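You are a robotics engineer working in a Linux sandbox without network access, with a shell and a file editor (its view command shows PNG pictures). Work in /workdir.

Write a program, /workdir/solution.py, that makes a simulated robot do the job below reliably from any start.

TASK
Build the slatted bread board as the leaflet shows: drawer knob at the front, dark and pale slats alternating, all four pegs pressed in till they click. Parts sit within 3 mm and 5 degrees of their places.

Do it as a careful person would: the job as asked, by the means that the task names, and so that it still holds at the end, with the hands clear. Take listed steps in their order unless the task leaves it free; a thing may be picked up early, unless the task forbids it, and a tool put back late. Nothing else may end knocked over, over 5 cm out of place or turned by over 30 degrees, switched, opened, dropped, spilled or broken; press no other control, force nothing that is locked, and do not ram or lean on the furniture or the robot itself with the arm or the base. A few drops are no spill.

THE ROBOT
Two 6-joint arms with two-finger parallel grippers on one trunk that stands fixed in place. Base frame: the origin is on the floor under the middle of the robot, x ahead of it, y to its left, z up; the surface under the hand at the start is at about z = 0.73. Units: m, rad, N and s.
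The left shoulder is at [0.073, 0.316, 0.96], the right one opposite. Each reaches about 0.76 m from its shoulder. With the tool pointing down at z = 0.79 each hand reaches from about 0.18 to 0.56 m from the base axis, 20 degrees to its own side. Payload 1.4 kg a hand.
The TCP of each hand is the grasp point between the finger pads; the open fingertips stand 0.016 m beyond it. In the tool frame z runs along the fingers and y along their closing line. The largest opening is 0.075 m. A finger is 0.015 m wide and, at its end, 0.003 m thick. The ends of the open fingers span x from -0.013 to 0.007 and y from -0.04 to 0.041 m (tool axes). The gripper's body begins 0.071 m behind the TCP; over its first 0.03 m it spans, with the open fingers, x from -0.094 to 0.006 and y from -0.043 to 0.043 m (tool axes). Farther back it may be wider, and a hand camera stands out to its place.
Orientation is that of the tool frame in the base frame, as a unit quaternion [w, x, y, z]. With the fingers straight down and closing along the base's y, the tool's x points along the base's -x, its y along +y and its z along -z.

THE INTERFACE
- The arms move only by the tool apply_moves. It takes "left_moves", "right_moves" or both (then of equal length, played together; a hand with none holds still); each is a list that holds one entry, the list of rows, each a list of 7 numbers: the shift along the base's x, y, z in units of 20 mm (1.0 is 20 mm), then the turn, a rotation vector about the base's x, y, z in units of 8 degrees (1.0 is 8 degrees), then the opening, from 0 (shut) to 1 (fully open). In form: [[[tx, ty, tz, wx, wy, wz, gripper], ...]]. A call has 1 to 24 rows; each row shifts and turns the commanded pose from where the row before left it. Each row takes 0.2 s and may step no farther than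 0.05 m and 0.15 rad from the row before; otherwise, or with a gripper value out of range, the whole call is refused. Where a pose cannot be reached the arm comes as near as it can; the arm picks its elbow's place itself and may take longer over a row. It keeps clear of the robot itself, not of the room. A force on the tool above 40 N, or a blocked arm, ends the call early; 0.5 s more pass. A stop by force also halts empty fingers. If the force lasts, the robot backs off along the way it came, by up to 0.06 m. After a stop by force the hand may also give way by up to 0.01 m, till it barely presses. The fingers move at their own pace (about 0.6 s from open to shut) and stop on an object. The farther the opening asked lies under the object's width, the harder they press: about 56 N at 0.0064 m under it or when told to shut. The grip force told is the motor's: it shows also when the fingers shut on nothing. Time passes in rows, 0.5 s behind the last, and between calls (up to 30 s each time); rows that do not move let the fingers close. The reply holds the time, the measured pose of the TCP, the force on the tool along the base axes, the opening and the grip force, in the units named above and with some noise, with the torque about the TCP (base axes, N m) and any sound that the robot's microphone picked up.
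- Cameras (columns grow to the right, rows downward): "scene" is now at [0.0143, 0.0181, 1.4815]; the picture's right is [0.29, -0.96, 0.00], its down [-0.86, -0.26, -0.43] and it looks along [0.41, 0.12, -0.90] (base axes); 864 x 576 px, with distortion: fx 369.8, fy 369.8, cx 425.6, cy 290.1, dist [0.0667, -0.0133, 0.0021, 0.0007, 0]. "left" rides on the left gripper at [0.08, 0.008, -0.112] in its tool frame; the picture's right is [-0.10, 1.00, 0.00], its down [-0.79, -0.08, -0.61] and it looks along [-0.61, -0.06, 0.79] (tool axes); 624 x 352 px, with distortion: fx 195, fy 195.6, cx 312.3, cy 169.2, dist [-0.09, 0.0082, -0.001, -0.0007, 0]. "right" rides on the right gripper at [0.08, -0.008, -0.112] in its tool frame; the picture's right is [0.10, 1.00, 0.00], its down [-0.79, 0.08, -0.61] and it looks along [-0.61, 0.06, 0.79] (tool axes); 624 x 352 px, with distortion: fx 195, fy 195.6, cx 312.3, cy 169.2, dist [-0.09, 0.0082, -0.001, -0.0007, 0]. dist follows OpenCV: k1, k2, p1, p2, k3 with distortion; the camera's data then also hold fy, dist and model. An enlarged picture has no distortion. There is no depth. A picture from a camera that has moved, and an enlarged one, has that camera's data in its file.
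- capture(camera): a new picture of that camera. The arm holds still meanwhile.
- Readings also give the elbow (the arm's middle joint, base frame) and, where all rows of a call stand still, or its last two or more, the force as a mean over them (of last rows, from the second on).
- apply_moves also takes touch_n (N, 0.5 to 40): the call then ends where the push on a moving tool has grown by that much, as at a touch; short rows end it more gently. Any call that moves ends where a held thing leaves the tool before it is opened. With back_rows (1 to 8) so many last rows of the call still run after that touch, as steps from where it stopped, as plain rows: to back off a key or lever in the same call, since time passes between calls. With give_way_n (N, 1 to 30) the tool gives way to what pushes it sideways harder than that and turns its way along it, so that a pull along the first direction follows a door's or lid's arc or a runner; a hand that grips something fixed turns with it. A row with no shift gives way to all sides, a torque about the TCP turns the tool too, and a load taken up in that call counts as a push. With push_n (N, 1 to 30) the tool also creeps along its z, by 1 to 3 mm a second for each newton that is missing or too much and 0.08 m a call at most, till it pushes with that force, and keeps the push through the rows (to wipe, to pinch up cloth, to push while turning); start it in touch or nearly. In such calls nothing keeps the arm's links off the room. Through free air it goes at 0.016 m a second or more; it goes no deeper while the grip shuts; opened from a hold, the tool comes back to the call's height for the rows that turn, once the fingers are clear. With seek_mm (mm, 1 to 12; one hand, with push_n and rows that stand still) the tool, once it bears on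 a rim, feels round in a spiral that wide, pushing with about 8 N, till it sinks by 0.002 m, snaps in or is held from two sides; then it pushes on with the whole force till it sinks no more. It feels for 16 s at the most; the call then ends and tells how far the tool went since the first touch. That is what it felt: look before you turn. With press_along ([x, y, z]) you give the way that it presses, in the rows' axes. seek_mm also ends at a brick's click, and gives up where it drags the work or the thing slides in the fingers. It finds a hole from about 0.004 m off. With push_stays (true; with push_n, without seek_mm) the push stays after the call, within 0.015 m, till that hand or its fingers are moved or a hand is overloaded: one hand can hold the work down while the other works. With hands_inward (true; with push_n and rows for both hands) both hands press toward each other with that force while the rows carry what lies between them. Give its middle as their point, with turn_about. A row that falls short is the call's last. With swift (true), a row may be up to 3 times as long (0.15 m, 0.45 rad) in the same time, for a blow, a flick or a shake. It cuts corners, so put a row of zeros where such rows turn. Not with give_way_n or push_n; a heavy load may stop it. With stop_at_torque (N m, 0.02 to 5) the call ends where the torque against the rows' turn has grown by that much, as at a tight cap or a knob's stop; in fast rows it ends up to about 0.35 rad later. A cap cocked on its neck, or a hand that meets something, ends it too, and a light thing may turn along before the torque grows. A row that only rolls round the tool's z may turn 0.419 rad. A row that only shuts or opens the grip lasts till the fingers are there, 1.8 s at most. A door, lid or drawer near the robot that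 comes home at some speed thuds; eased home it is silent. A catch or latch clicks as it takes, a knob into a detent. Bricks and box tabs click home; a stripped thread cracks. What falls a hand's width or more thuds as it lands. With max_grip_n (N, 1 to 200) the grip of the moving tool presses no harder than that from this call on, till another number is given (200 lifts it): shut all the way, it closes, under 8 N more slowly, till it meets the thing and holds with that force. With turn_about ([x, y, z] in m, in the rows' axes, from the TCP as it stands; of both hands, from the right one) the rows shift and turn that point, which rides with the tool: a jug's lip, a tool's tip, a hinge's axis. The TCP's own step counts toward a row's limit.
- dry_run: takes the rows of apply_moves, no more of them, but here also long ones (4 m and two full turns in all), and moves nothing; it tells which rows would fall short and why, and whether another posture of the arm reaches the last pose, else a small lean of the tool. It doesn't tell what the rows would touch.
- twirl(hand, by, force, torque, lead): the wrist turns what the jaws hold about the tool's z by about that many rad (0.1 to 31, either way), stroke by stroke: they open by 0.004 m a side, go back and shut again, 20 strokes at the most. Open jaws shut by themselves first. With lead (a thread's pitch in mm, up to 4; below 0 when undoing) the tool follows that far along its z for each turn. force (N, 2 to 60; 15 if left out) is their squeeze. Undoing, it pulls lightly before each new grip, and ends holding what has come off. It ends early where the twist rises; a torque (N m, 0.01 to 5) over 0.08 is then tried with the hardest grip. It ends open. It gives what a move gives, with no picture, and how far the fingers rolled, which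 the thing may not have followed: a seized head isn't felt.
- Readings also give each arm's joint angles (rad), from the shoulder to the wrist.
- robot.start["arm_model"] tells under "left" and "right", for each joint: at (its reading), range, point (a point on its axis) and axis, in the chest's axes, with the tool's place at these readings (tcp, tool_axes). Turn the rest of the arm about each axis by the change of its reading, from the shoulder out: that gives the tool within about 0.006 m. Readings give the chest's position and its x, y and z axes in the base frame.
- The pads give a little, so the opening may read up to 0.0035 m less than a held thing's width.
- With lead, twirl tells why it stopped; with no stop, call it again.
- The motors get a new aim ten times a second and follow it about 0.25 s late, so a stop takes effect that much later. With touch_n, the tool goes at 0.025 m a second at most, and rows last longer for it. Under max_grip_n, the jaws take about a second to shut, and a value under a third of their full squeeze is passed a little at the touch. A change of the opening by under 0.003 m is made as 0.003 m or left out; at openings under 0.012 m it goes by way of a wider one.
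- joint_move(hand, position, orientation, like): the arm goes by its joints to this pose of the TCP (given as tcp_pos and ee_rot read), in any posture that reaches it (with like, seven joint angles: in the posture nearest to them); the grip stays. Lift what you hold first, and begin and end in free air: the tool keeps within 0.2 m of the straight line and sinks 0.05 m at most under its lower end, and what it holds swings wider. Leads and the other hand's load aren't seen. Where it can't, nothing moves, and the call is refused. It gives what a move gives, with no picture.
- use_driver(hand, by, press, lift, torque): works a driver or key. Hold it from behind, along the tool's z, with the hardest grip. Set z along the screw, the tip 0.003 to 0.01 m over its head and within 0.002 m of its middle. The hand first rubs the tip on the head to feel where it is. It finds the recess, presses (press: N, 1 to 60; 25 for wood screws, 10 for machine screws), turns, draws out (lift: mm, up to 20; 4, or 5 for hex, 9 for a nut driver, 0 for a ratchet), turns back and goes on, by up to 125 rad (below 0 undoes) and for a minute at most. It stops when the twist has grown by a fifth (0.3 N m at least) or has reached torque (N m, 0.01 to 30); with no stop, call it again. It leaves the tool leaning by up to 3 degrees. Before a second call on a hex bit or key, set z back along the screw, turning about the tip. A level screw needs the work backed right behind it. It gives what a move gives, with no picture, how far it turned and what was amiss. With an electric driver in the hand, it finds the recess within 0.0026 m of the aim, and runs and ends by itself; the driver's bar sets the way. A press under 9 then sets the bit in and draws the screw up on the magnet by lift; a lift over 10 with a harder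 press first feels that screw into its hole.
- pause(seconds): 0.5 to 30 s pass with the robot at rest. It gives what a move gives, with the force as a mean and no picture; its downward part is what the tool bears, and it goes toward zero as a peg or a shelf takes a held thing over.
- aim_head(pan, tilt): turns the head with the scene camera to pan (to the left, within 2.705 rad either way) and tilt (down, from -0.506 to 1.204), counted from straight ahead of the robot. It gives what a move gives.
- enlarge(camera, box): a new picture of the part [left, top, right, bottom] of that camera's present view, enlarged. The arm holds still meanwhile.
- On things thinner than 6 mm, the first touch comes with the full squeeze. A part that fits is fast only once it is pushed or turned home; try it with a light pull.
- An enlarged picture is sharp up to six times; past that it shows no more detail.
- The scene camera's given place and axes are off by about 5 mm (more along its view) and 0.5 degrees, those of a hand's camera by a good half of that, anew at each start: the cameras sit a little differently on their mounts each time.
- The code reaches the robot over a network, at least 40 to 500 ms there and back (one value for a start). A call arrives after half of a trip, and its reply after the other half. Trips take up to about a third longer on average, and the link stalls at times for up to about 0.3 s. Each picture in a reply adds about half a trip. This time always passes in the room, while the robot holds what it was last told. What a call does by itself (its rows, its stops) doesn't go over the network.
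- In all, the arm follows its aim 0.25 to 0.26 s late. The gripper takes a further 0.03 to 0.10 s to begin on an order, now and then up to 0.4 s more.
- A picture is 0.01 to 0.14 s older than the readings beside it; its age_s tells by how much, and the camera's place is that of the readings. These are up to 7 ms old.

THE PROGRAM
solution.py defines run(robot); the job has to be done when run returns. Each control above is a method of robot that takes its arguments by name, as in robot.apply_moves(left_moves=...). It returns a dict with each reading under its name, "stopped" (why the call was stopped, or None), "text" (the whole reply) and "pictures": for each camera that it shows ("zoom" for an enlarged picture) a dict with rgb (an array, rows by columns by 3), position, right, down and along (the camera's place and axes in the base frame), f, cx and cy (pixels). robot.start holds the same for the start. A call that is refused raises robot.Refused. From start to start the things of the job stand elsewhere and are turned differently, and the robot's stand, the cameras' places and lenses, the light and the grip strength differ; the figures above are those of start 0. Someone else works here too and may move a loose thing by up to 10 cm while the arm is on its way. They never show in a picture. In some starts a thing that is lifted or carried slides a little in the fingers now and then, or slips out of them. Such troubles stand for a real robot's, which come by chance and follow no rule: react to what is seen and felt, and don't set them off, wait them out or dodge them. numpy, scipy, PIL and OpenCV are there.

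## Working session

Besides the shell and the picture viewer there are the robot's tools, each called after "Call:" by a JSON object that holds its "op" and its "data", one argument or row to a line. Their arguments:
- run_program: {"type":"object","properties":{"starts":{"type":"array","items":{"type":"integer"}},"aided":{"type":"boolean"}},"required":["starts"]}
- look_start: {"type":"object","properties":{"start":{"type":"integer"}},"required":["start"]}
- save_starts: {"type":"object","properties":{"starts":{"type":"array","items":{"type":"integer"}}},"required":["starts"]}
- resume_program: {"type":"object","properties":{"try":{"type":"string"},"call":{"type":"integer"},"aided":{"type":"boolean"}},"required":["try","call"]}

Start 0 reads:
time_s: 0.0
left_tcp_pos: [0.1938, 0.5231, 1.0012]
left_ee_rot: [-0.003, 0.0, 1.0, 0.005]
left_wrist_force: [-0.1, 0.7, 0.2]
left_torque: [0.03, -0.03, 0.02]
left_width: 0.075
left_finger_force: 0.0
left_joint angles: [-0.894, 0.049, 0.0, 1.693, 1.396, 1.581, -0.892]
left_elbow: [0.081, 0.3249, 1.2239]
right_tcp_pos: [0.2728, 0.0095, 0.9497]
right_ee_rot: [-0.001, -0.001, 1.0, 0.003]
right_wrist_force: [-0.4, 0.3, 0.5]
right_torque: [0.0, -0.02, -0.04]
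right_width: 0.075
right_finger_force: 0.1
right_joint angles: [0.876, 0.511, 0.0, 1.3, 1.326, 1.566, 0.874]
right_elbow: [0.155, -0.1851, 1.19]
chest position: [-0.0001, -0.0001, 0.96]
chest axes: [[1.0, -0.0002, 0.0], [0.0002, 1.0, 0.0], [0.0, 0.0, 1.0]]
head pan, tilt: [0.291, 1.124]
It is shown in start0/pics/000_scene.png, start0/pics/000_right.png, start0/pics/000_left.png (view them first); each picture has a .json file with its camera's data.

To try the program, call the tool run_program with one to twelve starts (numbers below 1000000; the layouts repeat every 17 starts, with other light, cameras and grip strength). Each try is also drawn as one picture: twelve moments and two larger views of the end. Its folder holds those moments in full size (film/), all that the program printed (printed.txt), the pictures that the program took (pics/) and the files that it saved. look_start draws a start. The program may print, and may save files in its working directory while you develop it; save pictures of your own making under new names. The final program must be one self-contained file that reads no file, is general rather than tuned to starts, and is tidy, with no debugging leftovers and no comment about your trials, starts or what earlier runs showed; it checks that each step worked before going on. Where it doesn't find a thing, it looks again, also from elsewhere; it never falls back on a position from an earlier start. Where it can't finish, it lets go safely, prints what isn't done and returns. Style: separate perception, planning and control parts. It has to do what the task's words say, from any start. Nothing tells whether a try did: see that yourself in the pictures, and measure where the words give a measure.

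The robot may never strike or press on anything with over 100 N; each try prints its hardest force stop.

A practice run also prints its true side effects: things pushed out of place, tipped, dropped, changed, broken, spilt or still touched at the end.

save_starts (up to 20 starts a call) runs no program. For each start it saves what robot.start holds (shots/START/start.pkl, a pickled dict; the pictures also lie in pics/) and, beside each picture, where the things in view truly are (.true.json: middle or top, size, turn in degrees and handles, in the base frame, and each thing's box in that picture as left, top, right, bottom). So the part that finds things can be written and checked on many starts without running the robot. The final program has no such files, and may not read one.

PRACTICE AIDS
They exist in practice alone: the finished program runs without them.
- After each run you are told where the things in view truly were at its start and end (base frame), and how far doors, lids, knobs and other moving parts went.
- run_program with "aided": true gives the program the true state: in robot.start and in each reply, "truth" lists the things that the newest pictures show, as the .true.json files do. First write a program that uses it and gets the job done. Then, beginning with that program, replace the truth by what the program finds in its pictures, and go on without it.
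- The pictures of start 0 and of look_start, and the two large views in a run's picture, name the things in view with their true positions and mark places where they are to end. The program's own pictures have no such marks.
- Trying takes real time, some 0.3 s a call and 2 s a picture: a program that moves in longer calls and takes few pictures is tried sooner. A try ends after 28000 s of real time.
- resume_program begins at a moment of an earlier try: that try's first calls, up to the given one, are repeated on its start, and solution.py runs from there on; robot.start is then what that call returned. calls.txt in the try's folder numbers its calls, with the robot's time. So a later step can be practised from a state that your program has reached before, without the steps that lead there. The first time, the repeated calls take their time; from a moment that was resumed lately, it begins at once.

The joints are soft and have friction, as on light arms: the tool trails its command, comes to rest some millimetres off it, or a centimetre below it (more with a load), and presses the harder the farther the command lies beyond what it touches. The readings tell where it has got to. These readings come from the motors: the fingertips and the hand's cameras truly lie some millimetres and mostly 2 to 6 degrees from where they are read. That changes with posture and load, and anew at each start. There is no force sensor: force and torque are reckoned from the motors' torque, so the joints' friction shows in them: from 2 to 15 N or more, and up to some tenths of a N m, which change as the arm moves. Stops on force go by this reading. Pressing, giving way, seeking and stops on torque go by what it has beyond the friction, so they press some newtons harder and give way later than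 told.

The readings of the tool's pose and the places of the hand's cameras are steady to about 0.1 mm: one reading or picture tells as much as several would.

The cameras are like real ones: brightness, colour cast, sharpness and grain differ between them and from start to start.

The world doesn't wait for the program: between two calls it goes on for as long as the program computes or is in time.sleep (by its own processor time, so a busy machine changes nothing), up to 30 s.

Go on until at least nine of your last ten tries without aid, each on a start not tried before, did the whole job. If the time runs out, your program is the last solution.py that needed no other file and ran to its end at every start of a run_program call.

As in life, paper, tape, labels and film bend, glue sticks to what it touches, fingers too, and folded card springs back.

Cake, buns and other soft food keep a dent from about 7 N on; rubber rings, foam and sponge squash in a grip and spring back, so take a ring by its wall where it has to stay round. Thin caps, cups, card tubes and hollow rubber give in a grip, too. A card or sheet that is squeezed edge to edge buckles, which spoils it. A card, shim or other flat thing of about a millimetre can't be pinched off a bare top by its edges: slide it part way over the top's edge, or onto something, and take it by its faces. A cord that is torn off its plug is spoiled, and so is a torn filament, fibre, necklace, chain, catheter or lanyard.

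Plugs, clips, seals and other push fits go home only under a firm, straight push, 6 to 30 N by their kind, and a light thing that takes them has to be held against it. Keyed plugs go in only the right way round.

```bash
cd /workdir; ls -laR . | head -50; cat start0/pics/*.json; nproc; python3 --version
```

```text
.:
total 16
drwxr-xr-x  4 agent agent 4096 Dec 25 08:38 .
drwxr-xr-x 22 root  root  4096 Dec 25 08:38 ..
drwxr-xr-x  2 agent agent 4096 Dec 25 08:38 pics
drwxr-xr-x  3 agent agent 4096 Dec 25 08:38 start0

./pics:
total 8
drwxr-xr-x 2 agent agent 4096 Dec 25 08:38 .
drwxr-xr-x 4 agent agent 4096 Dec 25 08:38 ..

./start0:
total 12
drwxr-xr-x 3 agent agent 4096 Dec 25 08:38 .
drwxr-xr-x 4 agent agent 4096 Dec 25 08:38 ..
drwxr-xr-x 2 agent agent 4096 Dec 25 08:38 pics

./start0/pics:
total 1324
drwxr-xr-x 2 agent agent   4096 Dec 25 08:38 .
drwxr-xr-x 3 agent agent   4096 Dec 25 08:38 ..
-rw-r--r-- 1 agent agent    275 Jan  1  1970 000_left.json
-rw-r--r-- 1 agent agent 317261 Jan  1  1970 000_left.png
-rw-r--r-- 1 agent agent    274 Jan  1  1970 000_right.json
-rw-r--r-- 1 agent agent 326907 Jan  1  1970 000_right.png
-rw-r--r-- 1 agent agent    275 Jan  1  1970 000_scene.json
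-rw-r--r-- 1 agent agent 685359 Jan  1  1970 000_scene.png
{"position": [0.1142, 0.5304, 1.1128], "right": [0.0973, 0.9952, 0.0097], "down": [0.7906, -0.0832, 0.6065], "along": [0.6045, -0.0513, -0.795], "f": 195.0, "cx": 312.3, "cy": 169.2, "fy": 195.6, "dist": [-0.09, 0.0082, -0.001, -0.0007, 0], "model": "radial", "age_s": 0.051}{"position": [0.1927, 0.0016, 1.0619], "right": [-0.0989, 0.9951, 0.0059], "down": [0.7885, 0.0747, 0.6106], "along": [0.6072, 0.065, -0.7919], "f": 195.0, "cx": 312.3, "cy": 169.2, "fy": 195.6, "dist": [-0.09, 0.0082, -0.001, -0.0007, 0], "model": "radial", "age_s": 0.051}{"position": [0.0143, 0.0181, 1.4815], "right": [0.2864, -0.9581, 0.0], "down": [-0.8641, -0.2583, -0.4321], "along": [0.414, 0.1237, -0.9018], "f": 369.8, "cx": 425.6, "cy": 290.1, "fy": 369.8, "dist": [0.0667, -0.0133, 0.0021, 0.0007, 0], "model": "radial", "age_s": 0.044}2
Python 3.13.15
```

View /workdir/start0/pics/000_scene.png

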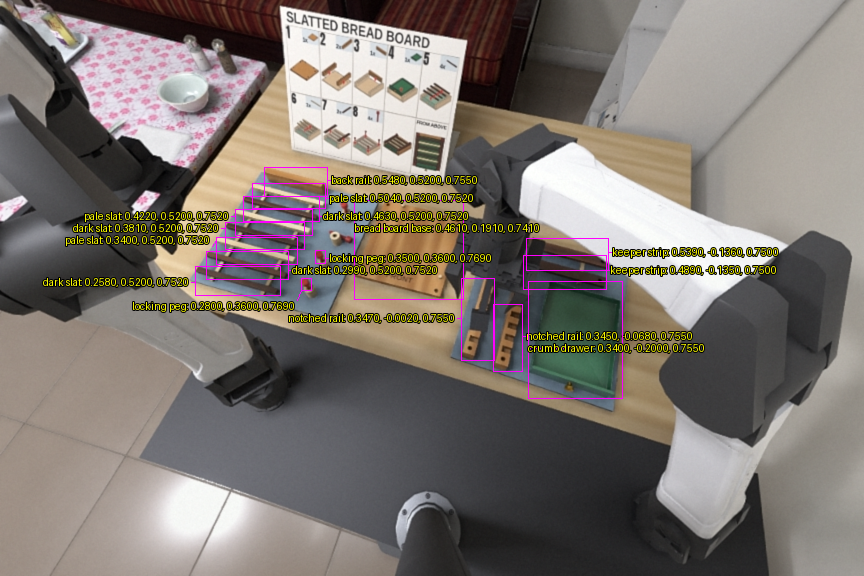

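View /workdir/start0/pics/000_right.png

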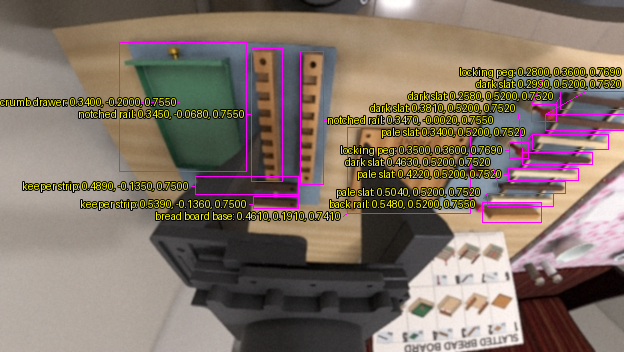

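View /workdir/start0/pics/000_left.png

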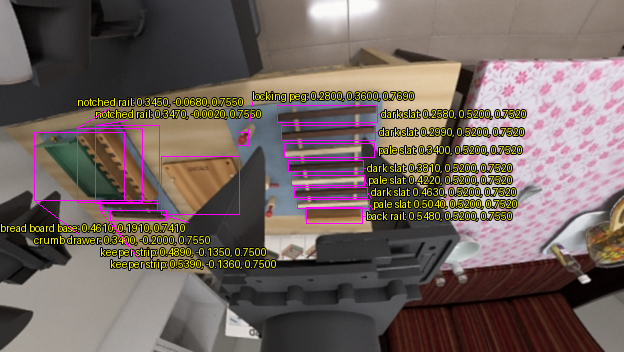

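Call:
{"op": "save_starts", "data": {
  "starts": [0,1,2,3,4,5,6,7,8,9,10,11,12,13,14,15,16]
}}

```text
shots/0: start.pkl, pics/000_scene.true.json, pics/000_right.true.json, pics/000_left.true.json
shots/1: start.pkl, pics/000_scene.true.json, pics/000_right.true.json, pics/000_left.true.json
shots/2: start.pkl, pics/000_scene.true.json, pics/000_right.true.json, pics/000_left.true.json
shots/3: start.pkl, pics/000_scene.true.json, pics/000_right.true.json, pics/000_left.true.json
shots/4: start.pkl, pics/000_scene.true.json, pics/000_right.true.json, pics/000_left.true.json
shots/5: start.pkl, pics/000_scene.true.json, pics/000_right.true.json, pics/000_left.true.json
shots/6: start.pkl, pics/000_scene.true.json, pics/000_right.true.json, pics/000_left.true.json
shots/7: start.pkl, pics/000_scene.true.json, pics/000_right.true.json, pics/000_left.true.json
shots/8: start.pkl, pics/000_scene.true.json, pics/000_right.true.json, pics/000_left.true.json
shots/9: start.pkl, pics/000_scene.true.json, pics/000_right.true.json, pics/000_left.true.json
shots/10: start.pkl, pics/000_scene.true.json, pics/000_right.true.json, pics/000_left.true.json
shots/11: start.pkl, pics/000_scene.true.json, pics/000_right.true.json, pics/000_left.true.json
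shots/12: start.pkl, pics/000_scene.true.json, pics/000_right.true.json, pics/000_left.true.json
shots/13: start.pkl, pics/000_scene.true.json, pics/000_right.true.json, pics/000_left.true.json
shots/14: start.pkl, pics/000_scene.true.json, pics/000_right.true.json, pics/000_left.true.json
shots/15: start.pkl, pics/000_scene.true.json, pics/000_right.true.json, pics/000_left.true.json
shots/16: start.pkl, pics/000_scene.true.json, pics/000_right.true.json, pics/000_left.true.json
```

Call:
{"op": "look_start", "data": {
  "start": 1
}}

```text
time_s: 0.0
left_tcp_pos: [0.3307, 0.2188, 0.9489]
left_ee_rot: [0.004, 0.001, 1.0, 0.001]
left_wrist_force: [-0.4, 1.0, -0.7]
left_torque: [0.02, 0.01, 0.01]
left_width: 0.0749
left_finger_force: 0.0
left_joint angles: [0.255, 0.201, 0.0, 1.726, 1.208, 1.574, 0.251]
left_elbow: [0.1302, 0.2818, 1.219]
right_tcp_pos: [0.327, -0.0703, 0.9494]
right_ee_rot: [0.002, -0.001, 1.0, 0.0]
right_wrist_force: [0.3, -1.4, -0.6]
right_torque: [-0.01, 0.0, -0.01]
right_width: 0.0749
right_finger_force: 0.1
right_joint angles: [0.637, 0.447, 0.0, 1.396, 1.295, 1.573, 0.635]
right_elbow: [0.1681, -0.2199, 1.1981]
chest position: [-0.0, 0.0002, 0.9599]
chest axes: [[1.0, -0.0002, 0.0], [0.0002, 1.0, 0.0], [0.0, 0.0, 1.0]]
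head pan, tilt: [0.192, 1.107]
pictures: runs/002_start1/pics/000_scene.png, runs/002_start1/pics/000_right.png, runs/002_start1/pics/000_left.png
```

View /workdir/runs/002_start1/pics/000_scene.png

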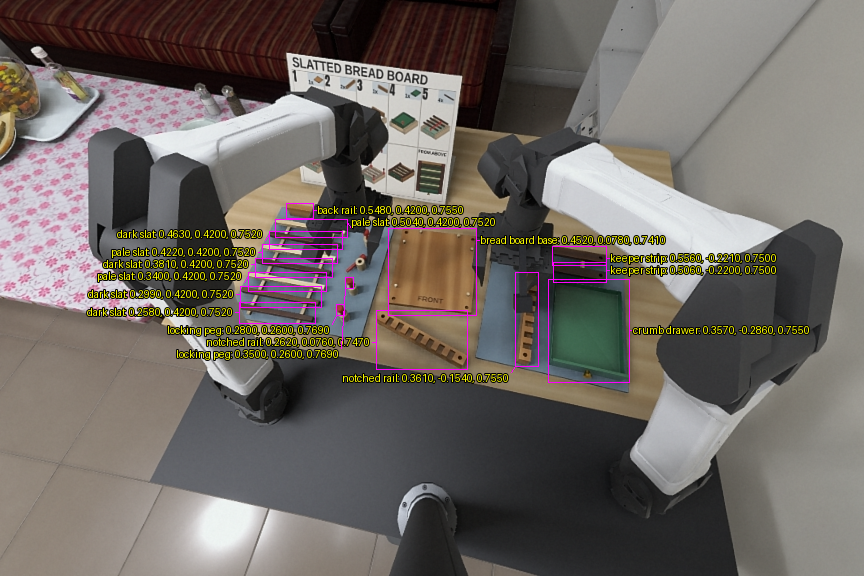

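```bash
cd /workdir; ls -R shots/0 runs; cat shots/0/pics/000_scene.true.json; echo; python3 -c "
import pickle
d=pickle.load(open('shots/0/start.pkl','rb'))
for k,v in d.items():
    if k=='pictures':
        for c,p in v.items(): print(c,{a:(b if a!='rgb' else b.shape) for a,b in p.items()})
    else: print(k,repr(v))
"
```

```text
runs:
002_start1

runs/002_start1:
pics

runs/002_start1/pics:
000_left.json
000_left.png
000_right.json
000_right.png
000_scene.json
000_scene.png

shots/0:
pics
start.pkl

shots/0/pics:
000_left.json
000_left.png
000_left.true.json
000_right.json
000_right.png
000_right.true.json
000_scene.json
000_scene.png
000_scene.true.json
{"time_s": 0.0, "things": [{"name": "bread board base", "centre": [0.461, 0.191, 0.741], "size": [0.2, 0.22, 0.022], "yaw": -89.0, "tilt": 0, "foot_top_z": [0.73, 0.752], "box": [354, 200, 463, 299]}, {"name": "notched rail", "centre": [0.347, -0.002, 0.755], "size": [0.024, 0.22, 0.034], "yaw": -92.0, "tilt": 0, "foot_top_z": [0.738, 0.772], "box": [461, 278, 494, 360]}, {"name": "notched rail", "centre": [0.345, -0.068, 0.755], "size": [0.024, 0.22, 0.034], "yaw": -92.0, "tilt": 0, "foot_top_z": [0.738, 0.772], "box": [493, 304, 522, 371]}, {"name": "back rail", "centre": [0.548, 0.52, 0.755], "size": [0.151, 0.016, 0.034], "yaw": -90.0, "tilt": 0, "foot_top_z": [0.738, 0.772], "box": [264, 167, 327, 196]}, {"name": "crumb drawer", "centre": [0.34, -0.2, 0.755], "size": [0.149, 0.223, 0.034], "yaw": -92.0, "tilt": 0, "foot_top_z": [0.738, 0.772], "box": [528, 281, 622, 398]}, {"name": "dark slat", "centre": [0.258, 0.52, 0.752], "size": [0.188, 0.012, 0.012], "yaw": -90.0, "tilt": 0, "foot_top_z": [0.746, 0.758], "box": [195, 266, 280, 295]}, {"name": "pale slat", "centre": [0.422, 0.52, 0.752], "size": [0.188, 0.012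, 0.012], "yaw": -90.0, "tilt": 0, "foot_top_z": [0.746, 0.758], "box": [235, 209, 312, 235]}, {"name": "dark slat", "centre": [0.299, 0.52, 0.752], "size": [0.188, 0.012, 0.012], "yaw": -90.0, "tilt": 0, "foot_top_z": [0.746, 0.758], "box": [206, 251, 288, 279]}, {"name": "pale slat", "centre": [0.34, 0.52, 0.752], "size": [0.188, 0.012, 0.012], "yaw": -90.0, "tilt": 0, "foot_top_z": [0.746, 0.758], "box": [216, 237, 297, 264]}, {"name": "dark slat", "centre": [0.381, 0.52, 0.752], "size": [0.188, 0.012, 0.012], "yaw": -90.0, "tilt": 0, "foot_top_z": [0.746, 0.758], "box": [225, 222, 304, 249]}, {"name": "pale slat", "centre": [0.504, 0.52, 0.752], "size": [0.188, 0.012, 0.012], "yaw": -90.0, "tilt": 0, "foot_top_z": [0.746, 0.758], "box": [252, 183, 325, 208]}, {"name": "dark slat", "centre": [0.463, 0.52, 0.752], "size": [0.188, 0.012, 0.012], "yaw": -90.0, "tilt": 0, "foot_top_z": [0.746, 0.758], "box": [243, 196, 319, 221]}, {"name": "keeper strip", "centre": [0.489, -0.135, 0.75], "size": [0.024, 0.22, 0.009], "yaw": -2.0, "tilt": 0, "foot_top_z": [0.746, 0.755], "box": [523, 255, 606, 289]}, {"name": "keeper strip", "centre": [0.539, -0.136, 0.75], "size": [0.024, 0.22, 0.009], "yaw": -2.0, "tilt": 0, "foot_top_z": [0.746, 0.755], "box": [526, 238, 608, 270]}, {"name": "locking peg", "centre": [0.28, 0.36, 0.769], "size": [0.016, 0.016, 0.062], "yaw": -90.0, "tilt": 0, "foot_top_z": [0.738, 0.8], "box": [301, 278, 311, 290]}, {"name": "locking peg", "centre": [0.35, 0.36, 0.769], "size": [0.016, 0.016, 0.062], "yaw": -90.0, "tilt": 0, "foot_top_z": [0.738, 0.8], "box": [315, 250, 325, 263]}]}
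stopped None
text 'time_s: 0.0\nleft_tcp_pos: [0.1938, 0.5231, 1.0012]\nleft_ee_rot: [-0.003, 0.0, 1.0, 0.005]\nleft_wrist_force: [-0.1, 0.7, 0.2]\nleft_torque: [0.03, -0.03, 0.02]\nleft_width: 0.075\nleft_finger_force: 0.0\nleft_joint angles: [-0.894, 0.049, 0.0, 1.693, 1.396, 1.581, -0.892]\nleft_elbow: [0.081, 0.3249, 1.2239]\nright_tcp_pos: [0.2728, 0.0095, 0.9497]\nright_ee_rot: [-0.001, -0.001, 1.0, 0.003]\nright_wrist_force: [-0.4, 0.3, 0.5]\nright_torque: [0.0, -0.02, -0.04]\nright_width: 0.075\nright_finger_force: 0.1\nright_joint angles: [0.876, 0.511, 0.0, 1.3, 1.326, 1.566, 0.874]\nright_elbow: [0.155, -0.1851, 1.19]\nchest position: [-0.0001, -0.0001, 0.96]\nchest axes: [[1.0, -0.0002, 0.0], [0.0002, 1.0, 0.0], [0.0, 0.0, 1.0]]\nhead pan, tilt: [0.291, 1.124]'
time_s 0.0
left_tcp_pos [0.1938, 0.5231, 1.0012]
left_ee_rot [-0.003, 0.0, 1.0, 0.005]
left_wrist_force [-0.1, 0.7, 0.2]
left_torque [0.03, -0.03, 0.02]
left_width 0.075
left_finger_force 0.0
left_joint angles [-0.894, 0.049, 0.0, 1.693, 1.396, 1.581, -0.892]
left_elbow [0.081, 0.3249, 1.2239]
right_tcp_pos [0.2728, 0.0095, 0.9497]
right_ee_rot [-0.001, -0.001, 1.0, 0.003]
right_wrist_force [-0.4, 0.3, 0.5]
right_torque [0.0, -0.02, -0.04]
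right_width 0.075
right_finger_force 0.1
right_joint angles [0.876, 0.511, 0.0, 1.3, 1.326, 1.566, 0.874]
right_elbow [0.155, -0.1851, 1.19]
chest position [-0.0001, -0.0001, 0.96]
chest axes [[1.0, -0.0002, 0.0], [0.0002, 1.0, 0.0], [0.0, 0.0, 1.0]]
head pan, tilt [0.291, 1.124]
scene {'position': array([0.0143, 0.0181, 1.4815]), 'right': array([ 0.2864, -0.9581,  0.    ]), 'down': array([-0.8641, -0.2583, -0.4321]), 'along': array([ 0.414 ,  0.1237, -0.9018]), 'f': 369.8, 'cx': 425.6, 'cy': 290.1, 'fy': 369.8, 'dist': array([ 0.0667, -0.0133,  0.0021,  0.0007,  0.    ]), 'model': 'radial', 'age_s': 0.044, 'rgb': (576, 864, 3)}
right {'position': array([0.1927, 0.0016, 1.0619]), 'right': array([-0.0989,  0.9951,  0.0059]), 'down': array([0.7885, 0.0747, 0.6106]), 'along': array([ 0.6072,  0.065 , -0.7919]), 'f': 195.0, 'cx': 312.3, 'cy': 169.2, 'fy': 195.6, 'dist': array([-0.09  ,  0.0082, -0.001 , -0.0007,  0.    ]), 'model': 'radial', 'age_s': 0.051, 'rgb': (352, 624, 3)}
left {'position': array([0.1142, 0.5304, 1.1128]), 'right': array([0.0973, 0.9952, 0.0097]), 'down': array([ 0.7906, -0.0832,  0.6065]), 'along': array([ 0.6045, -0.0513, -0.795 ]), 'f': 195.0, 'cx': 312.3, 'cy': 169.2, 'fy': 195.6, 'dist': array([-0.09  ,  0.0082, -0.001 , -0.0007,  0.    ]), 'model': 'radial', 'age_s': 0.051, 'rgb': (352, 624, 3)}
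arm_model {'left': {'at': [-0.89291, 0.048, 0.0, 1.69332, 1.39557, 1.58109, -0.89186], 'range': [[-2.58309, 3.01942], [-1.53589, 2.05949], [0.0, 0.0], [0.03491, 3.05433], [-1.53589, 1.53589], [0.03491, 3.10669], [-2.05949, 2.05949]], 'point': [[0.06, 0.3, -0.0409], [0.0726, 0.3156, 0.0], [0.0726, 0.3156, 0.0], [0.0805, 0.3254, 0.2637], [0.2383, 0.5214, 0.2812], [0.2633, 0.5525, 0.2074], [0.2383, 0.5221, 0.1719]], 'axis': [[0.0, 0.0, -1.0], [-0.7789, 0.6271, 0.0], [0.0, 0.0, 0.0], [-0.7789, 0.6271, 0.0], [-0.7789, 0.6271, 0.0], [0.6271, 0.7789, 0.0047], [0.005, -0.0101, 0.9999]], 'slides': [False, False, False, False, False, False, False], 'tcp': [0.1937, 0.5234, 0.0412], 'tool_axes': [[-1.0, -0.001, 0.005], [-0.001, 1.0, 0.0101], [-0.005, 0.0101, -0.9999]]}, 'right': {'at': [0.87633, 0.51156, 0.0, 1.30027, 1.3261, 1.56591, 0.87389], 'range': [[-2.58309, 3.01942], [-1.53589, 2.05949], [0.0, 0.0], [0.03491, 3.05433], [-1.53589, 1.53589], [0.03491, 3.10669], [-2.05949, 2.05949]], 'point': [[0.06, -0.3, -0.0409], [0.0728, -0.2846, 0.0], [0.0728, -0.2846, 0.0], [0.1555, -0.1853, 0.2302], [0.3169, 0.0085, 0.23], [0.3424, 0.0391, 0.1561], [0.317, 0.0089, 0.1207]], 'axis': [[0.0, 0.0, 1.0], [-0.7684, 0.6399, 0.0], [0.0, 0.0, 0.0], [-0.7684, 0.6399, 0.0], [-0.7684, 0.6399, 0.0], [-0.6399, -0.7684, -0.0036], [-0.0015, 0.0059, -1.0]], 'slides': [False, False, False, False, False, False, False], 'tcp': [0.2728, 0.0096, -0.0103], 'tool_axes': [[-1.0, -0.0025, 0.0015], [-0.0025, 1.0, 0.0059], [-0.0015, 0.0059, -1.0]]}}
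```

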